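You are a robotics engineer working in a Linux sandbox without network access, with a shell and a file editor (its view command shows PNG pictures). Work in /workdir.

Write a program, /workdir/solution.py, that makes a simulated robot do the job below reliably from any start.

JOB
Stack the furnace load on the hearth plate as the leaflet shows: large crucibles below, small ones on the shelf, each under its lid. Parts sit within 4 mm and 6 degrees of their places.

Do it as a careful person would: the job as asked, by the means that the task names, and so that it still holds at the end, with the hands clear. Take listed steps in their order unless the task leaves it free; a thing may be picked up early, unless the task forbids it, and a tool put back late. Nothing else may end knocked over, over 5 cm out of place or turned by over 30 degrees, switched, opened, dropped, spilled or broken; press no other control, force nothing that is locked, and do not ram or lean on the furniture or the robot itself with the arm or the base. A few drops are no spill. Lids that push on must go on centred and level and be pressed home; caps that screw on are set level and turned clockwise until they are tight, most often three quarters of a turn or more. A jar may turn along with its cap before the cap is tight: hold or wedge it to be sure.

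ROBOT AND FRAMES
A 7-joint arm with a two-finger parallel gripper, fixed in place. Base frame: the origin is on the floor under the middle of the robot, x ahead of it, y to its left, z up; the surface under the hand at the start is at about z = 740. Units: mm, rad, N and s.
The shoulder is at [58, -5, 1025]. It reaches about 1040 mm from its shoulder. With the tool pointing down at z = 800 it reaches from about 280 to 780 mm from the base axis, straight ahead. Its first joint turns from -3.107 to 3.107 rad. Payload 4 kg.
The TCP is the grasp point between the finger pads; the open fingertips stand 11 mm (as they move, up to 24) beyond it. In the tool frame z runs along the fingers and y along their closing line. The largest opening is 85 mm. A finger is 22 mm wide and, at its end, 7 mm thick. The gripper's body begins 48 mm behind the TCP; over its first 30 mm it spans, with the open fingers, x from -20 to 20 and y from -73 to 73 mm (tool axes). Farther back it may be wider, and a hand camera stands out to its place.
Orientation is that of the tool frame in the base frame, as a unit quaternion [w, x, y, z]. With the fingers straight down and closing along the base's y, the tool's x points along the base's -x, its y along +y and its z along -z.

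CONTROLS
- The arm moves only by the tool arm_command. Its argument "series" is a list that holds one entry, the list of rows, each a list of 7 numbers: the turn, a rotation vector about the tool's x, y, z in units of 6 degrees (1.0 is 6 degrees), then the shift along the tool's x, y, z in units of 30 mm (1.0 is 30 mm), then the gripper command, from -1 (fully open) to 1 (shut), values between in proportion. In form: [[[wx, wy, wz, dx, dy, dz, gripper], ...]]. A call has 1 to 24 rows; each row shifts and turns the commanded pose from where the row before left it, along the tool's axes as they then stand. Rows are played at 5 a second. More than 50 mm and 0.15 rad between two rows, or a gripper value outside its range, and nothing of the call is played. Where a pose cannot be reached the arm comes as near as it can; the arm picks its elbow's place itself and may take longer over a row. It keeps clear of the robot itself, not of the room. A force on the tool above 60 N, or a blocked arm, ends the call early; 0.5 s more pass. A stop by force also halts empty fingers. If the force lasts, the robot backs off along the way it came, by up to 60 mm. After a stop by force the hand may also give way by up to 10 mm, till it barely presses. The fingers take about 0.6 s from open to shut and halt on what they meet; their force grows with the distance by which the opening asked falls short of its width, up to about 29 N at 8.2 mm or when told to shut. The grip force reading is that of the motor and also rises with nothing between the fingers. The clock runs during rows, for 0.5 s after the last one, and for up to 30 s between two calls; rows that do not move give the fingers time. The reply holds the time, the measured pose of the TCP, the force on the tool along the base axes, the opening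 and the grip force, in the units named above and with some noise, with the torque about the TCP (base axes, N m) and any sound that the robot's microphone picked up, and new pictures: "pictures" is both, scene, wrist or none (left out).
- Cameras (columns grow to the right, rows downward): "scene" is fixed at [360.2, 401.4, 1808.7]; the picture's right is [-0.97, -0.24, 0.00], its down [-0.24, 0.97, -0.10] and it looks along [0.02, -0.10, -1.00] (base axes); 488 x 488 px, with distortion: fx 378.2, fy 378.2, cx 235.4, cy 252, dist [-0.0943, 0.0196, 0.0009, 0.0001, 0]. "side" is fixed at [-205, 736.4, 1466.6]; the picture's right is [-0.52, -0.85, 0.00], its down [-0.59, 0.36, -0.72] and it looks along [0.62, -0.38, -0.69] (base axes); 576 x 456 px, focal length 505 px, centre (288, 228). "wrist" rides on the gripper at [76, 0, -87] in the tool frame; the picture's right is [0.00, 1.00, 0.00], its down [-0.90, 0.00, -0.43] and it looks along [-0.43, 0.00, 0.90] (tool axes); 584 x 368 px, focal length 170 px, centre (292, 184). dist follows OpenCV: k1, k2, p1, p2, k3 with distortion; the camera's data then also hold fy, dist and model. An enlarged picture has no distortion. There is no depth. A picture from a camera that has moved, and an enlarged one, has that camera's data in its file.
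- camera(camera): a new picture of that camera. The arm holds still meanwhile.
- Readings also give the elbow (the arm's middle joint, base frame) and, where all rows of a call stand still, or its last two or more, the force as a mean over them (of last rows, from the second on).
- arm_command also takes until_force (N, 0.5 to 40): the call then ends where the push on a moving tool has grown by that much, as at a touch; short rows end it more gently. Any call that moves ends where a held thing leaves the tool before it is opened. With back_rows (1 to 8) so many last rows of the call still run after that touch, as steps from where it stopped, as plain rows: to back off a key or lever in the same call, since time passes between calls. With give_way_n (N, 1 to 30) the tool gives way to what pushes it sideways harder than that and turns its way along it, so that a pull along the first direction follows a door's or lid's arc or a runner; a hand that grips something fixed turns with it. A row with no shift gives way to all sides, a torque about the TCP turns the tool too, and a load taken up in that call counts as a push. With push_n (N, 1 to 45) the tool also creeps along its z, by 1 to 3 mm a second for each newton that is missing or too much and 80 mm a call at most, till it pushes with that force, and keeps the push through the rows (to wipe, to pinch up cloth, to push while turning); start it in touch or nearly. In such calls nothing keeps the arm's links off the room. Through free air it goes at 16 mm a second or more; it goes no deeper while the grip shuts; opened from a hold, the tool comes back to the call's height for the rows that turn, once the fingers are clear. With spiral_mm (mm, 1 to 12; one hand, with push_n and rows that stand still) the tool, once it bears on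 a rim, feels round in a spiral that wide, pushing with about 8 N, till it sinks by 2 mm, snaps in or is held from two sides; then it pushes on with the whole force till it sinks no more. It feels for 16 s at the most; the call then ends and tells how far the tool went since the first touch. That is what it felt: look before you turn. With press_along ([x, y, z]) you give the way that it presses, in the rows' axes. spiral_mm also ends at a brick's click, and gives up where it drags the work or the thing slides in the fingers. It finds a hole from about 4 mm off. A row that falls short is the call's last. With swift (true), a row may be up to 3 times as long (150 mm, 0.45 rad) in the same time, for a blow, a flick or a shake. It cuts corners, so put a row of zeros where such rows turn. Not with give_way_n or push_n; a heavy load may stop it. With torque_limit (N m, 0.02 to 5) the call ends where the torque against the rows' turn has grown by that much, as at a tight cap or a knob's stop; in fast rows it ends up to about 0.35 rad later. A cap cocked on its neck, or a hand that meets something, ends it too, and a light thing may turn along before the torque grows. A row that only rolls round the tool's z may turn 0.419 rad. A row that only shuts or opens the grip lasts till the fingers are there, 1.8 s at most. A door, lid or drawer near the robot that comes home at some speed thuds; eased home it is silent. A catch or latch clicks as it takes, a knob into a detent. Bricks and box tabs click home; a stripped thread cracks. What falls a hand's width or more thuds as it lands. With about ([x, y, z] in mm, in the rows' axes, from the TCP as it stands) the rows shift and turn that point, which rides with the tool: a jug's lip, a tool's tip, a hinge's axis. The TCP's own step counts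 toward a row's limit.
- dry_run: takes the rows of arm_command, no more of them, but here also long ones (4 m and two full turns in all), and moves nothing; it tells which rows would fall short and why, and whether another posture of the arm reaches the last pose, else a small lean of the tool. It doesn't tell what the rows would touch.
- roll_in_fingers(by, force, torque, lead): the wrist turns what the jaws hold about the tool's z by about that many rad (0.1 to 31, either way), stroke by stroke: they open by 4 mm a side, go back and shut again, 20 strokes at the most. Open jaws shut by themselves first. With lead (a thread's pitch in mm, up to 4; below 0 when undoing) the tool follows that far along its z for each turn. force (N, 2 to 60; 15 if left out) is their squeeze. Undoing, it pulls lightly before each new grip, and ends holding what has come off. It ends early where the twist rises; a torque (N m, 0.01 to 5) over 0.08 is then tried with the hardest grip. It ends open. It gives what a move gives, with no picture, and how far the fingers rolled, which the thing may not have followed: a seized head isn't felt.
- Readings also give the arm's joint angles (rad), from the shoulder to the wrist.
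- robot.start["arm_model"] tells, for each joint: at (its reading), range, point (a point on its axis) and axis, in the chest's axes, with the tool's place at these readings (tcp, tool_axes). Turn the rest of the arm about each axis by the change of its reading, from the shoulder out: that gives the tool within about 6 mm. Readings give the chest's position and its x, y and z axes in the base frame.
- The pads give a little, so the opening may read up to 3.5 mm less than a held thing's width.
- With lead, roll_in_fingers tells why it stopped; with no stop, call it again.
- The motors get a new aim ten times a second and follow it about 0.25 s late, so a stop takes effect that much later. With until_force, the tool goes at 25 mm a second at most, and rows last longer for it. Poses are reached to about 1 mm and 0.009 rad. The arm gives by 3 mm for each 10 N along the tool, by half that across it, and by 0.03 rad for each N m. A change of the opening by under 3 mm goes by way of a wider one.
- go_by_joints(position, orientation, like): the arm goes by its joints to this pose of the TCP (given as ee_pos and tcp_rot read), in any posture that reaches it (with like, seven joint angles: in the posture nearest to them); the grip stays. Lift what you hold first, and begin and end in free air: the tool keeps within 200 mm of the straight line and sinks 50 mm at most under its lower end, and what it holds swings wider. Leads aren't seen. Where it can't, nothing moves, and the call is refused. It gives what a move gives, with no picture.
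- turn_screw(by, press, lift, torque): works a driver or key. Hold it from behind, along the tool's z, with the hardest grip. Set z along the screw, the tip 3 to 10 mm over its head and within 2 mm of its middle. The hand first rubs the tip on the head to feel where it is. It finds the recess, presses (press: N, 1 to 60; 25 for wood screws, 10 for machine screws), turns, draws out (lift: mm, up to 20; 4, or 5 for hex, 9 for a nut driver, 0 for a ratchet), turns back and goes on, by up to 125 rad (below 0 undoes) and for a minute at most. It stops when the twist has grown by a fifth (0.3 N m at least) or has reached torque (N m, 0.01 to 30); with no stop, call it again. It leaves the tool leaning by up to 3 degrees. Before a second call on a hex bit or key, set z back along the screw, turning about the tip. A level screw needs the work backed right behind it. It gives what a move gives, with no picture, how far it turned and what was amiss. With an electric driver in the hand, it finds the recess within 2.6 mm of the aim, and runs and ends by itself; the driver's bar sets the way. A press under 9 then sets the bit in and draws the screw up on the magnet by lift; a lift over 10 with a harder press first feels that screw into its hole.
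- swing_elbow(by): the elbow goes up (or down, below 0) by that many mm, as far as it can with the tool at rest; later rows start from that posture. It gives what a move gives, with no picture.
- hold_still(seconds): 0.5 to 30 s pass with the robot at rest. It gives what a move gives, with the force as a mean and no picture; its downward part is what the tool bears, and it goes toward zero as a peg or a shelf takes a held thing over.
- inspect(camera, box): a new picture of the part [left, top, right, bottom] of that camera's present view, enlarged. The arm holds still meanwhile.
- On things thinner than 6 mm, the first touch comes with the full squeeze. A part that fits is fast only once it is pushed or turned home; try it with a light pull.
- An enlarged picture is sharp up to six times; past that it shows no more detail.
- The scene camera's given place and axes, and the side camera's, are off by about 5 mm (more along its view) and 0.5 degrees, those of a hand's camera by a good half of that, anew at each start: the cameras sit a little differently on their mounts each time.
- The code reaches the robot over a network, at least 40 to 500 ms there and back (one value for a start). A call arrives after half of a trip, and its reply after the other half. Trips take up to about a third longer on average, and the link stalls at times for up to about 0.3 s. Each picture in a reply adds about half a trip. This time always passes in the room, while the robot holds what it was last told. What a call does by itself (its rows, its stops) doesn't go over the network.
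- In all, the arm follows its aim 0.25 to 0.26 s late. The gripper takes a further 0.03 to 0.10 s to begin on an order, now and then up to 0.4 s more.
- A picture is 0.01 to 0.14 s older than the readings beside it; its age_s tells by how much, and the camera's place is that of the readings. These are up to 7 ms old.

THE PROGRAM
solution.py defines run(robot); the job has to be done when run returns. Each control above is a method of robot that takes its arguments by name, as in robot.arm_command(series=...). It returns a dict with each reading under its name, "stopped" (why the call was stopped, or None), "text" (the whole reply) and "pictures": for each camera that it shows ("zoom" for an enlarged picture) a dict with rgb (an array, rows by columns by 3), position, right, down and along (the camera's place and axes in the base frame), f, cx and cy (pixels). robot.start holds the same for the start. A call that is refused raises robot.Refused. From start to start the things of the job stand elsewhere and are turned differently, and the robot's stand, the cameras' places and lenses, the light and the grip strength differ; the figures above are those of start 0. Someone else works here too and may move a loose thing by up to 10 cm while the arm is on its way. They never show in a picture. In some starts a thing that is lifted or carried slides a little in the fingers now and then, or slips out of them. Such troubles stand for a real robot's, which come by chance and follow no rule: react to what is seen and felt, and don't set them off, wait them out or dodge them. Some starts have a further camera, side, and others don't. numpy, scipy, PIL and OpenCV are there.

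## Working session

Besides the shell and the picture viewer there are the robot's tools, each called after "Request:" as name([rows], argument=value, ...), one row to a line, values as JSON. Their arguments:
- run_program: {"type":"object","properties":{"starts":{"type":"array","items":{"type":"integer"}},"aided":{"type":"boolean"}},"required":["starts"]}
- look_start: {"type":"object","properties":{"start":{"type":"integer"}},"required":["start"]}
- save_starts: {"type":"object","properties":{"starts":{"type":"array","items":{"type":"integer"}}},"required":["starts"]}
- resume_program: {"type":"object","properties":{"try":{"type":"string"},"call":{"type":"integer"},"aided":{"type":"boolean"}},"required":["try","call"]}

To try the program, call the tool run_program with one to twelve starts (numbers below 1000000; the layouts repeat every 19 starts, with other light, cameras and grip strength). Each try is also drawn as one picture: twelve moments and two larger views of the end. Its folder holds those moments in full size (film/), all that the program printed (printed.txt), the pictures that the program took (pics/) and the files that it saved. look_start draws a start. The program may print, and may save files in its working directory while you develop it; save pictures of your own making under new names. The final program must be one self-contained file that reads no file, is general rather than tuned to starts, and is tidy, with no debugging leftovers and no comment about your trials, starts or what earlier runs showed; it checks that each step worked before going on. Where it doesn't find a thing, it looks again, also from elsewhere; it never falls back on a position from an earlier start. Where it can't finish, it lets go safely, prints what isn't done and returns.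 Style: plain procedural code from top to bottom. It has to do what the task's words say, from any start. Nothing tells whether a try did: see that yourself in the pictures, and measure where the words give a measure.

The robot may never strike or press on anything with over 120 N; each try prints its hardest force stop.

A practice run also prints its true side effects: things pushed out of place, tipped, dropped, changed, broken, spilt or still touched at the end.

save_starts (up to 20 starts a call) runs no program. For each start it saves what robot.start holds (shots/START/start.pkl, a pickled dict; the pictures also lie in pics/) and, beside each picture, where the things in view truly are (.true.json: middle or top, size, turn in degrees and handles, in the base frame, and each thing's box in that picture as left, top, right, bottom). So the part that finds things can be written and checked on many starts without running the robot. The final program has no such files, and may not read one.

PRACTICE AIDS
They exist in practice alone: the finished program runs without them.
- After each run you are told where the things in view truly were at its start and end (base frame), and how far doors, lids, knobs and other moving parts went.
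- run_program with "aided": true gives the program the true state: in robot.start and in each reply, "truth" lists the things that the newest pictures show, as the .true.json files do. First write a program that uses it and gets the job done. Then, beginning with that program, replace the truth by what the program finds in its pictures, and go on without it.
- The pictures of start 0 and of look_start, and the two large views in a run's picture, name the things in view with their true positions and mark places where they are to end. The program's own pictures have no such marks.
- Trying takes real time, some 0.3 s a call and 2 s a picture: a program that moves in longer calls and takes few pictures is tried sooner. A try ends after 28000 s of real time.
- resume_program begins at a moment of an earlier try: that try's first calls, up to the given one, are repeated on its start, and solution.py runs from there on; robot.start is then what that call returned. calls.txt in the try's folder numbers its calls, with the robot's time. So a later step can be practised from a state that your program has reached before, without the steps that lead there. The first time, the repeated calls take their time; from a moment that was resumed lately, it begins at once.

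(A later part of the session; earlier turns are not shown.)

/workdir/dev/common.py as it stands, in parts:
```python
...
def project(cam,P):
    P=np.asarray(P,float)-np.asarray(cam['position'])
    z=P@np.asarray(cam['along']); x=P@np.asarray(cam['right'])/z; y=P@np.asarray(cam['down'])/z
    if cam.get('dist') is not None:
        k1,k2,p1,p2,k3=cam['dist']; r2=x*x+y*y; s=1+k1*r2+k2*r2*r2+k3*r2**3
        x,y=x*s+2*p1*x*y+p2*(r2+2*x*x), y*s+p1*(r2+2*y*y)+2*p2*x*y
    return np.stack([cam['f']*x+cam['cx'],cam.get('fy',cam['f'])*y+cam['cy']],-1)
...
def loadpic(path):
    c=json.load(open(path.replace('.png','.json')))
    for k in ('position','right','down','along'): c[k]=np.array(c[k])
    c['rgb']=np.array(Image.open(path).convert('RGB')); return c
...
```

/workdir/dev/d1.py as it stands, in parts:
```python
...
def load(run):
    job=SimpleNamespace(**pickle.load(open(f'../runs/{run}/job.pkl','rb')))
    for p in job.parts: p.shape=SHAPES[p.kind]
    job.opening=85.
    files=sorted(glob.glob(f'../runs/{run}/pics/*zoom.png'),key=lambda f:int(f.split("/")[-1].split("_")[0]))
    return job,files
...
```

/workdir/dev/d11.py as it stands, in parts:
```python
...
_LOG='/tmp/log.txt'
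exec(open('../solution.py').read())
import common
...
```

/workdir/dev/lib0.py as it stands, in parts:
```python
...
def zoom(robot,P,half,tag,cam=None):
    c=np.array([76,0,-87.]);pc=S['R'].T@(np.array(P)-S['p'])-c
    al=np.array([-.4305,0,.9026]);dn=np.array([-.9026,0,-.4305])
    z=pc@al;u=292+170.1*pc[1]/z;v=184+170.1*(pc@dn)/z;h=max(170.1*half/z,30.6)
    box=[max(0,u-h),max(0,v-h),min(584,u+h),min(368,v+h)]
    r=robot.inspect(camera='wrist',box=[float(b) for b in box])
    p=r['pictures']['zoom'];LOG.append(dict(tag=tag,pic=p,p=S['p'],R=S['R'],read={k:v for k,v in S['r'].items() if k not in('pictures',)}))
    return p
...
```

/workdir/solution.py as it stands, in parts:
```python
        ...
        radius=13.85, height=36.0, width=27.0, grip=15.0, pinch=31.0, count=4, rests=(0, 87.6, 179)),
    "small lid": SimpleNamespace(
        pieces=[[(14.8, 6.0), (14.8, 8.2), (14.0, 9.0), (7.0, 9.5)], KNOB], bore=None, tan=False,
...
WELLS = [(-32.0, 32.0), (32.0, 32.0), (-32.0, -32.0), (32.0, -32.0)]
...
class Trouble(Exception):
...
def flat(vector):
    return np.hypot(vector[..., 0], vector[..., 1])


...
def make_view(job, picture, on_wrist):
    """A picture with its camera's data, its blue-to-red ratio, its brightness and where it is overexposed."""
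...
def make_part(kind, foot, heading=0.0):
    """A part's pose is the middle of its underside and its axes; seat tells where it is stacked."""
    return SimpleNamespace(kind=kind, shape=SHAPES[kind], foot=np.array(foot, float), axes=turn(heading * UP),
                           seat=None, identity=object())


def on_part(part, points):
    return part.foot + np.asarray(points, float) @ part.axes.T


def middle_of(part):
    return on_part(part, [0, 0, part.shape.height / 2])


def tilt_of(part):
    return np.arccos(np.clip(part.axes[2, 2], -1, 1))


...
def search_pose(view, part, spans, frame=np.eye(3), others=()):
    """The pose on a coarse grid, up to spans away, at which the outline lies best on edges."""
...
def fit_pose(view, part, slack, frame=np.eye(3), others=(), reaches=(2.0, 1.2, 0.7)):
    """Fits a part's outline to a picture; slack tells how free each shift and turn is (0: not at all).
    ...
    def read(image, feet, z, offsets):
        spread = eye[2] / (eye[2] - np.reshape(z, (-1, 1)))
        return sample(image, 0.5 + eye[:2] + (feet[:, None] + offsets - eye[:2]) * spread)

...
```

View /tmp/a.png

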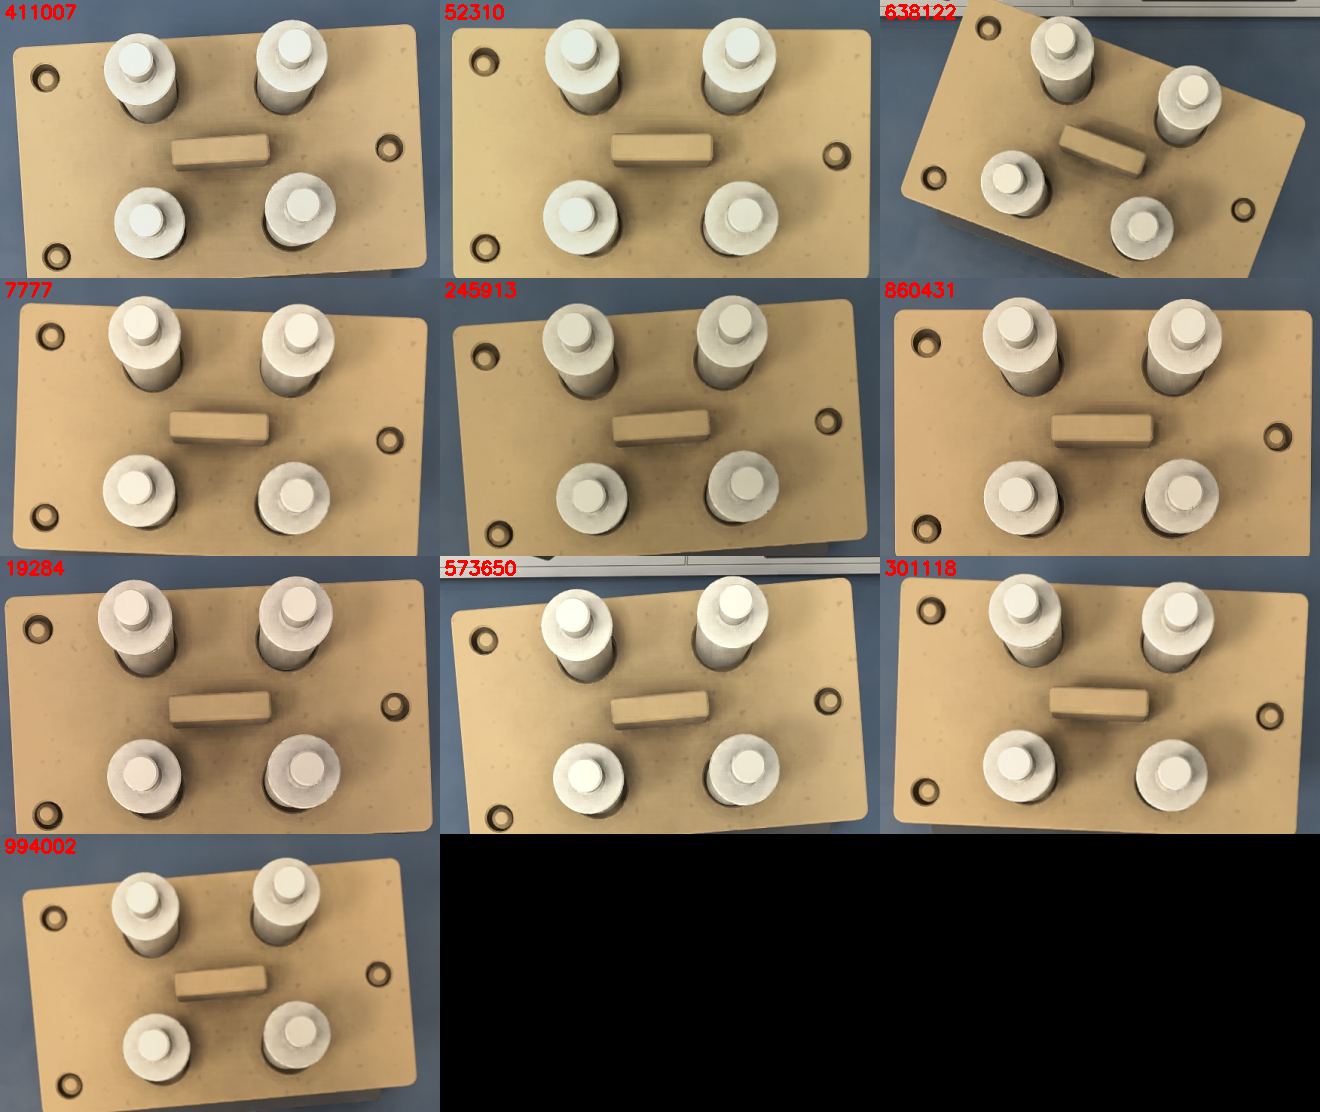

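```bash
cd /workdir/dev; cat > d12.py <<'E'
import sys,glob,json
exec(open('../solution.py').read())
import common
np.set_printoptions(precision=1,suppress=True,linewidth=200)
H={411007:(473,350,-42),52310:(405,468,-46),638122:(555,392,-65),7777:(428,519,-47),245913:(463,419,-41),860431:(477,345,-45),19284:(473,349,-42),573650:(395,555,-40),301118:(428,519,-48),994002:(585,-7,-85)}
for s,(x,y,a) in H.items():
    f=sorted(glob.glob(f'../runs/026_start{s}/pics/*zoom.png'),key=lambda f:int(f.split('/')[-1].split('_')[0]))
    job=SimpleNamespace(opening=50.,mount=np.zeros(6))
    v=make_view(job,common.loadpic(f[-1]),True)
    shelf=make_part('shelf',(x,y,826),np.radians(a))
    lids=[make_part('small lid',on_part(shelf,(u,w,35))) for u,w in WELLS]
    shelf=search_pose(v,shelf,(5,5,0,0,0,0.02),others=lids)
    shelf,sup=fit_pose(v,shelf,(3,3,3,0,0,0.02),others=lids)
    out=[]
    for u,w in WELLS:
        lid=make_part('small lid',on_part(shelf,(u,w,35))); lid.seat=True
        got,su=fit_pose(v,lid,(2,2,2,0.05,0.05,0))
        d=middle_of(got)-middle_of(lid); out.append((flat(d),d[2],np.degrees(tilt_of(got)),su))
    o=np.array(out); print(s,'shelf fit %.2f'%sup,'lateral max %.1f  height max %.1f  tilt max %.1f  fit min %.2f'%(o[:,0].max(),abs(o[:,1]).max(),o[:,2].max(),o[:,3].min()))
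    if len(f) not in (118,120):
        # groups of pictures by camera place
        P=np.array([json.load(open(g.replace('.png','.json')))['position'] for g in f])
        ims=[]
        for i,g in enumerate(f):
            im=cv2.resize(cv2.imread(g),(132,83),interpolation=cv2.INTER_AREA);cv2.putText(im,str(i),(2,12),0,0.4,(0,0,255),1);ims.append(im)
        ims=ims[12:];ims+=[np.zeros_like(ims[0])]*(-len(ims)%10)
        cv2.imwrite(f'/tmp/m{s}.png',np.vstack([np.hstack(ims[i:i+10]) for i in range(0,len(ims),10)]))
E
python3 d12.py
```

```text
411007 shelf fit 0.94 lateral max 1.8  height max 0.8  tilt max 2.7  fit min 0.89
52310 shelf fit 0.85 lateral max 1.5  height max 1.0  tilt max 2.5  fit min 0.90
638122 shelf fit 0.89 lateral max 2.3  height max 0.8  tilt max 2.1  fit min 0.87
7777 shelf fit 0.97 lateral max 0.8  height max 1.0  tilt max 2.4  fit min 0.86
245913 shelf fit 0.89 lateral max 2.3  height max 0.7  tilt max 2.5  fit min 0.87
860431 shelf fit 0.91 lateral max 1.7  height max 1.1  tilt max 2.5  fit min 0.89
19284 shelf fit 0.89 lateral max 2.1  height max 0.9  tilt max 2.7  fit min 0.90
573650 shelf fit 0.91 lateral max 1.5  height max 0.7  tilt max 2.6  fit min 0.86
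301118 shelf fit 0.90 lateral max 1.2  height max 0.8  tilt max 2.9  fit min 0.86
994002 shelf fit 0.98 lateral max 2.0  height max 1.3  tilt max 2.3  fit min 0.93
```

View /tmp/m301118.png

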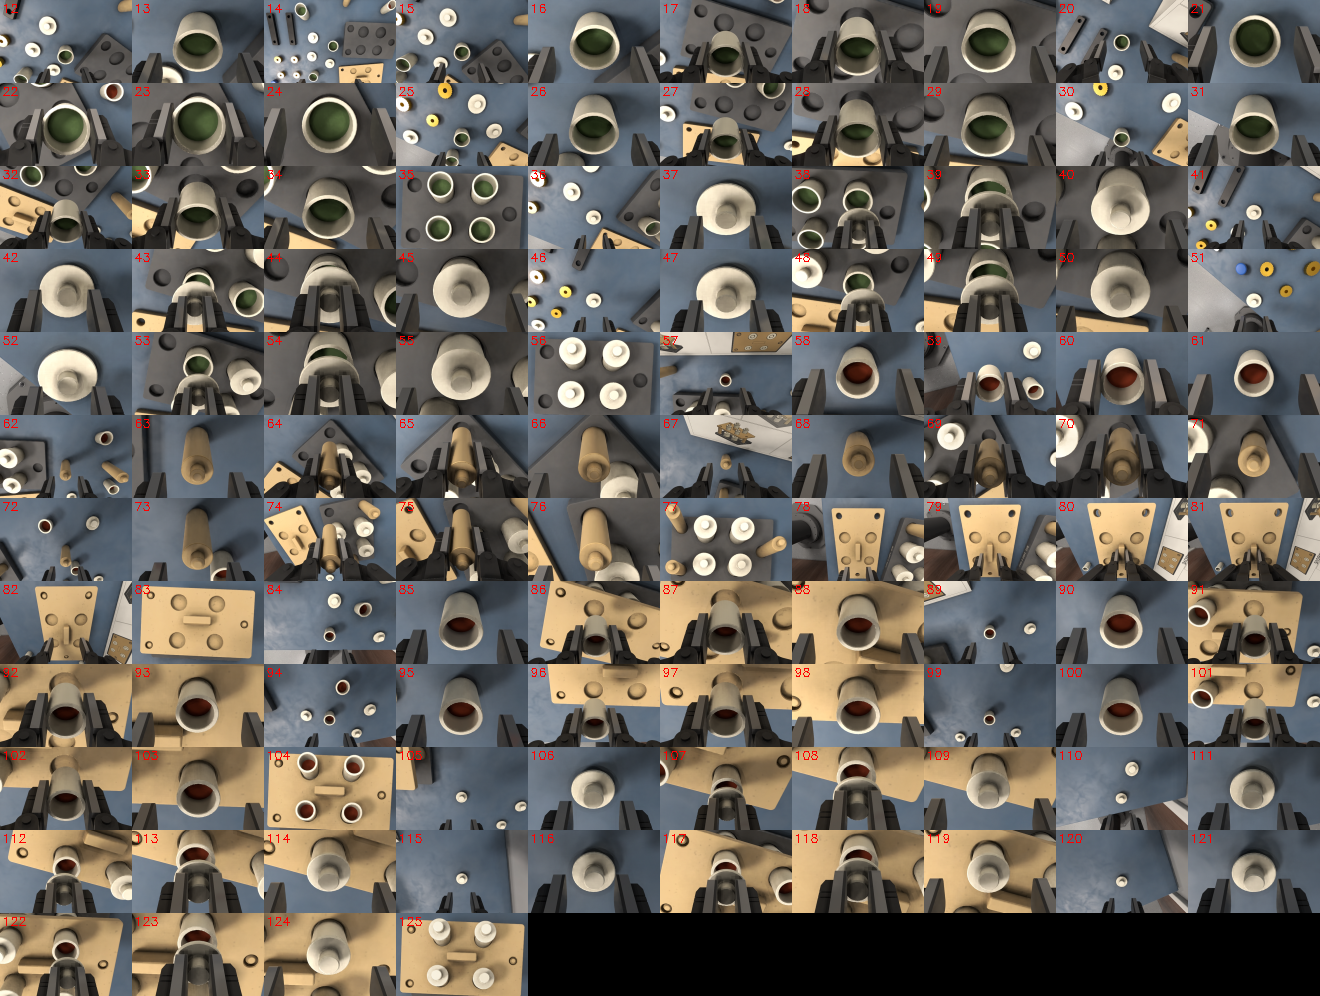

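View /tmp/m245913.png

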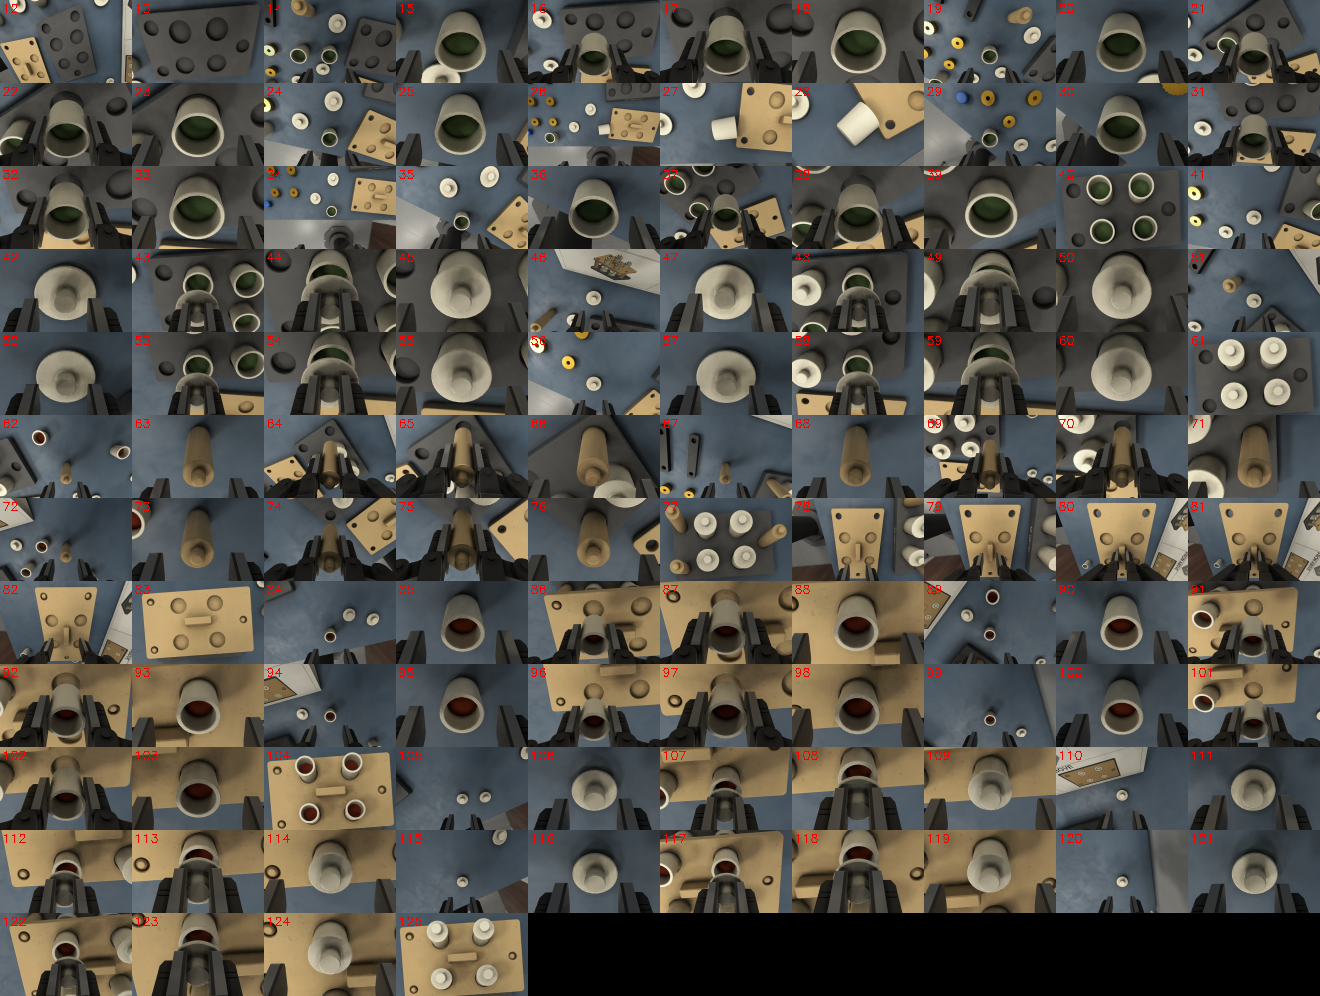

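View /tmp/m411007.png

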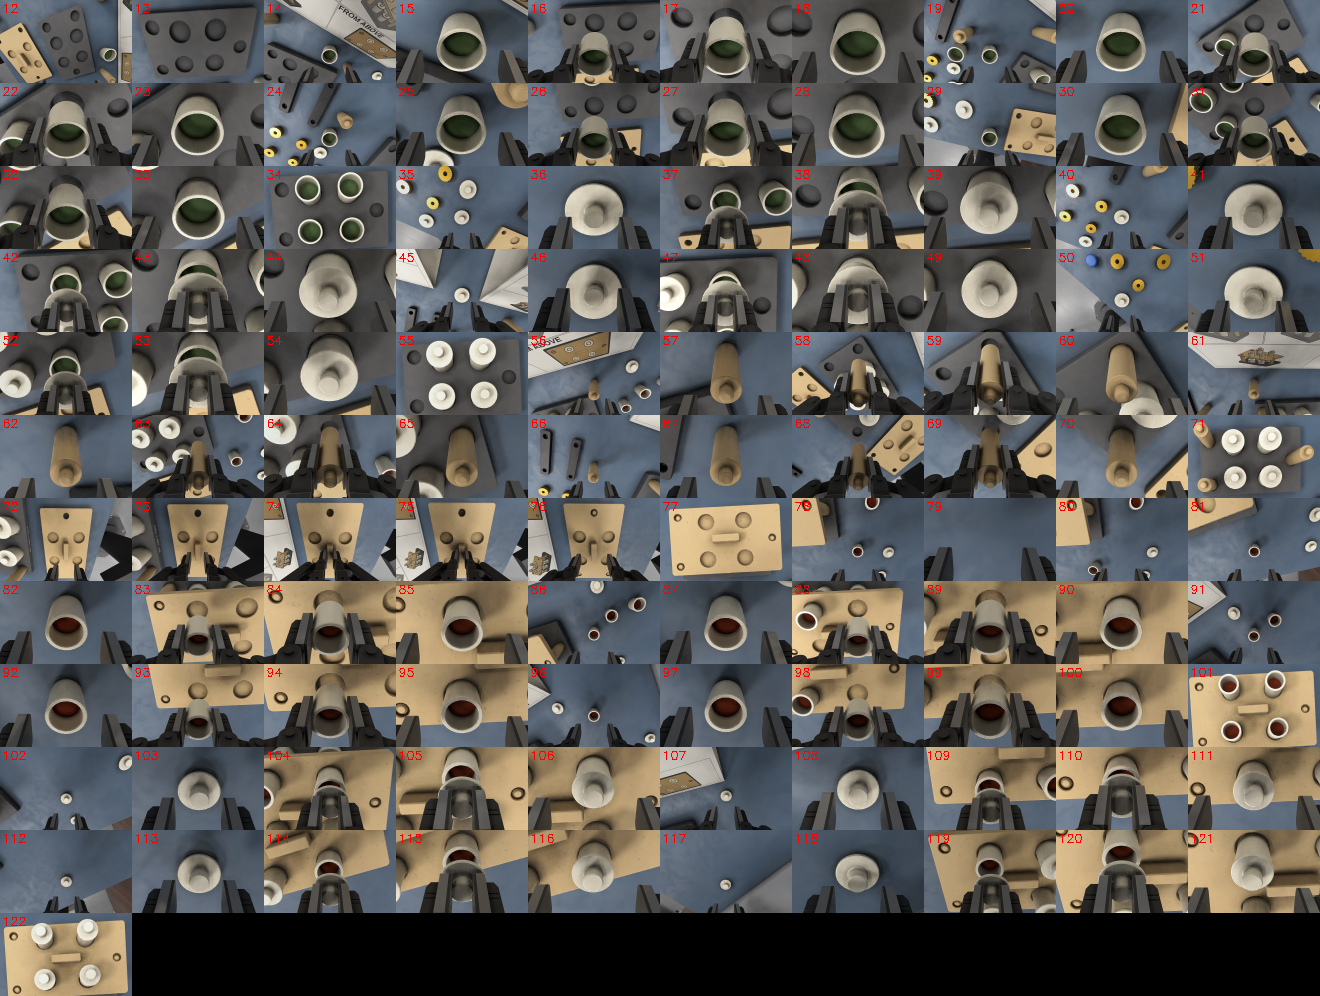

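View /tmp/m7777.png

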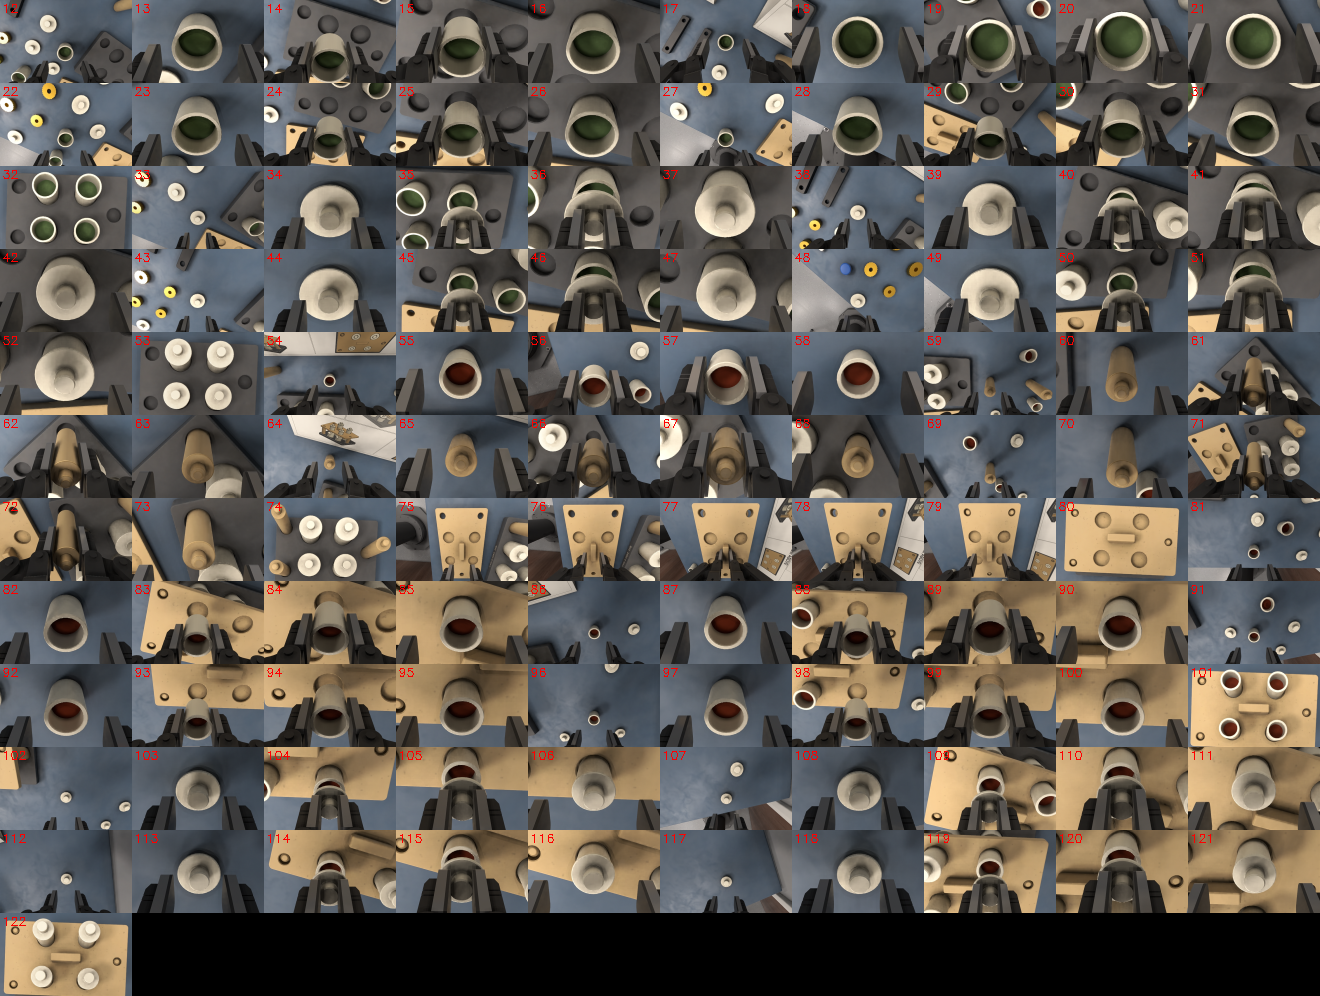

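View /tmp/m573650.png

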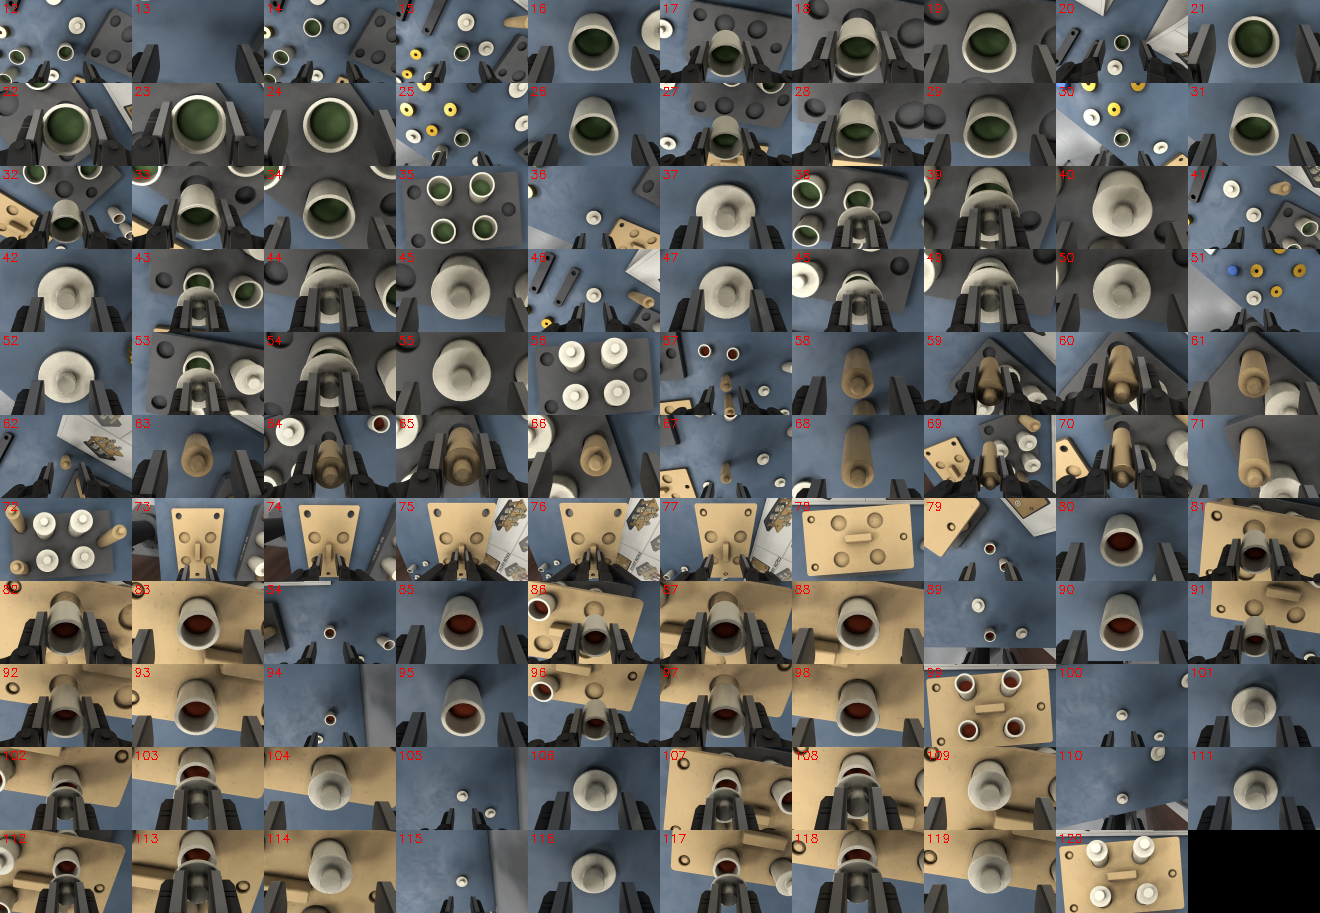

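View /tmp/m994002.png

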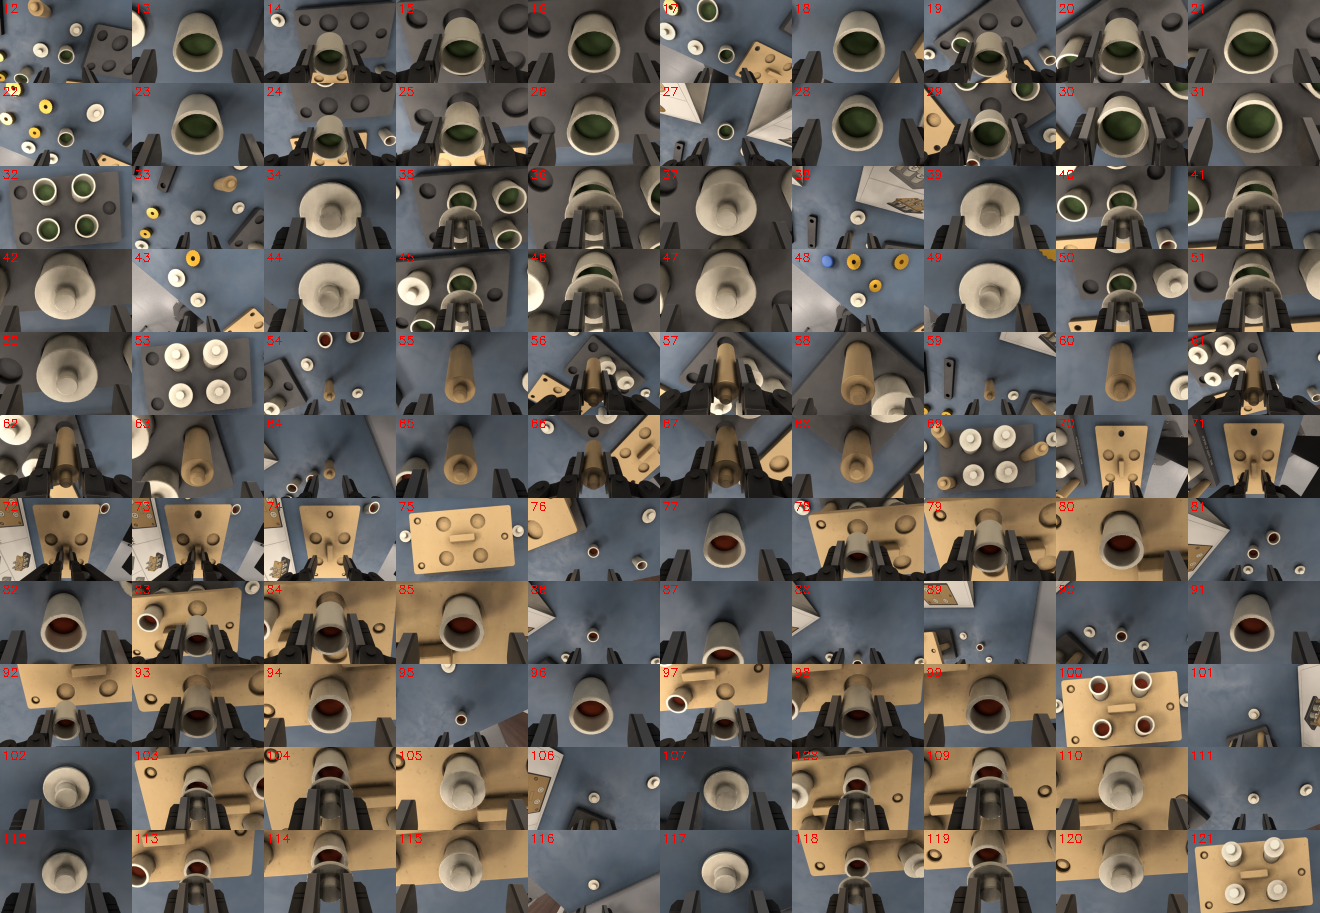

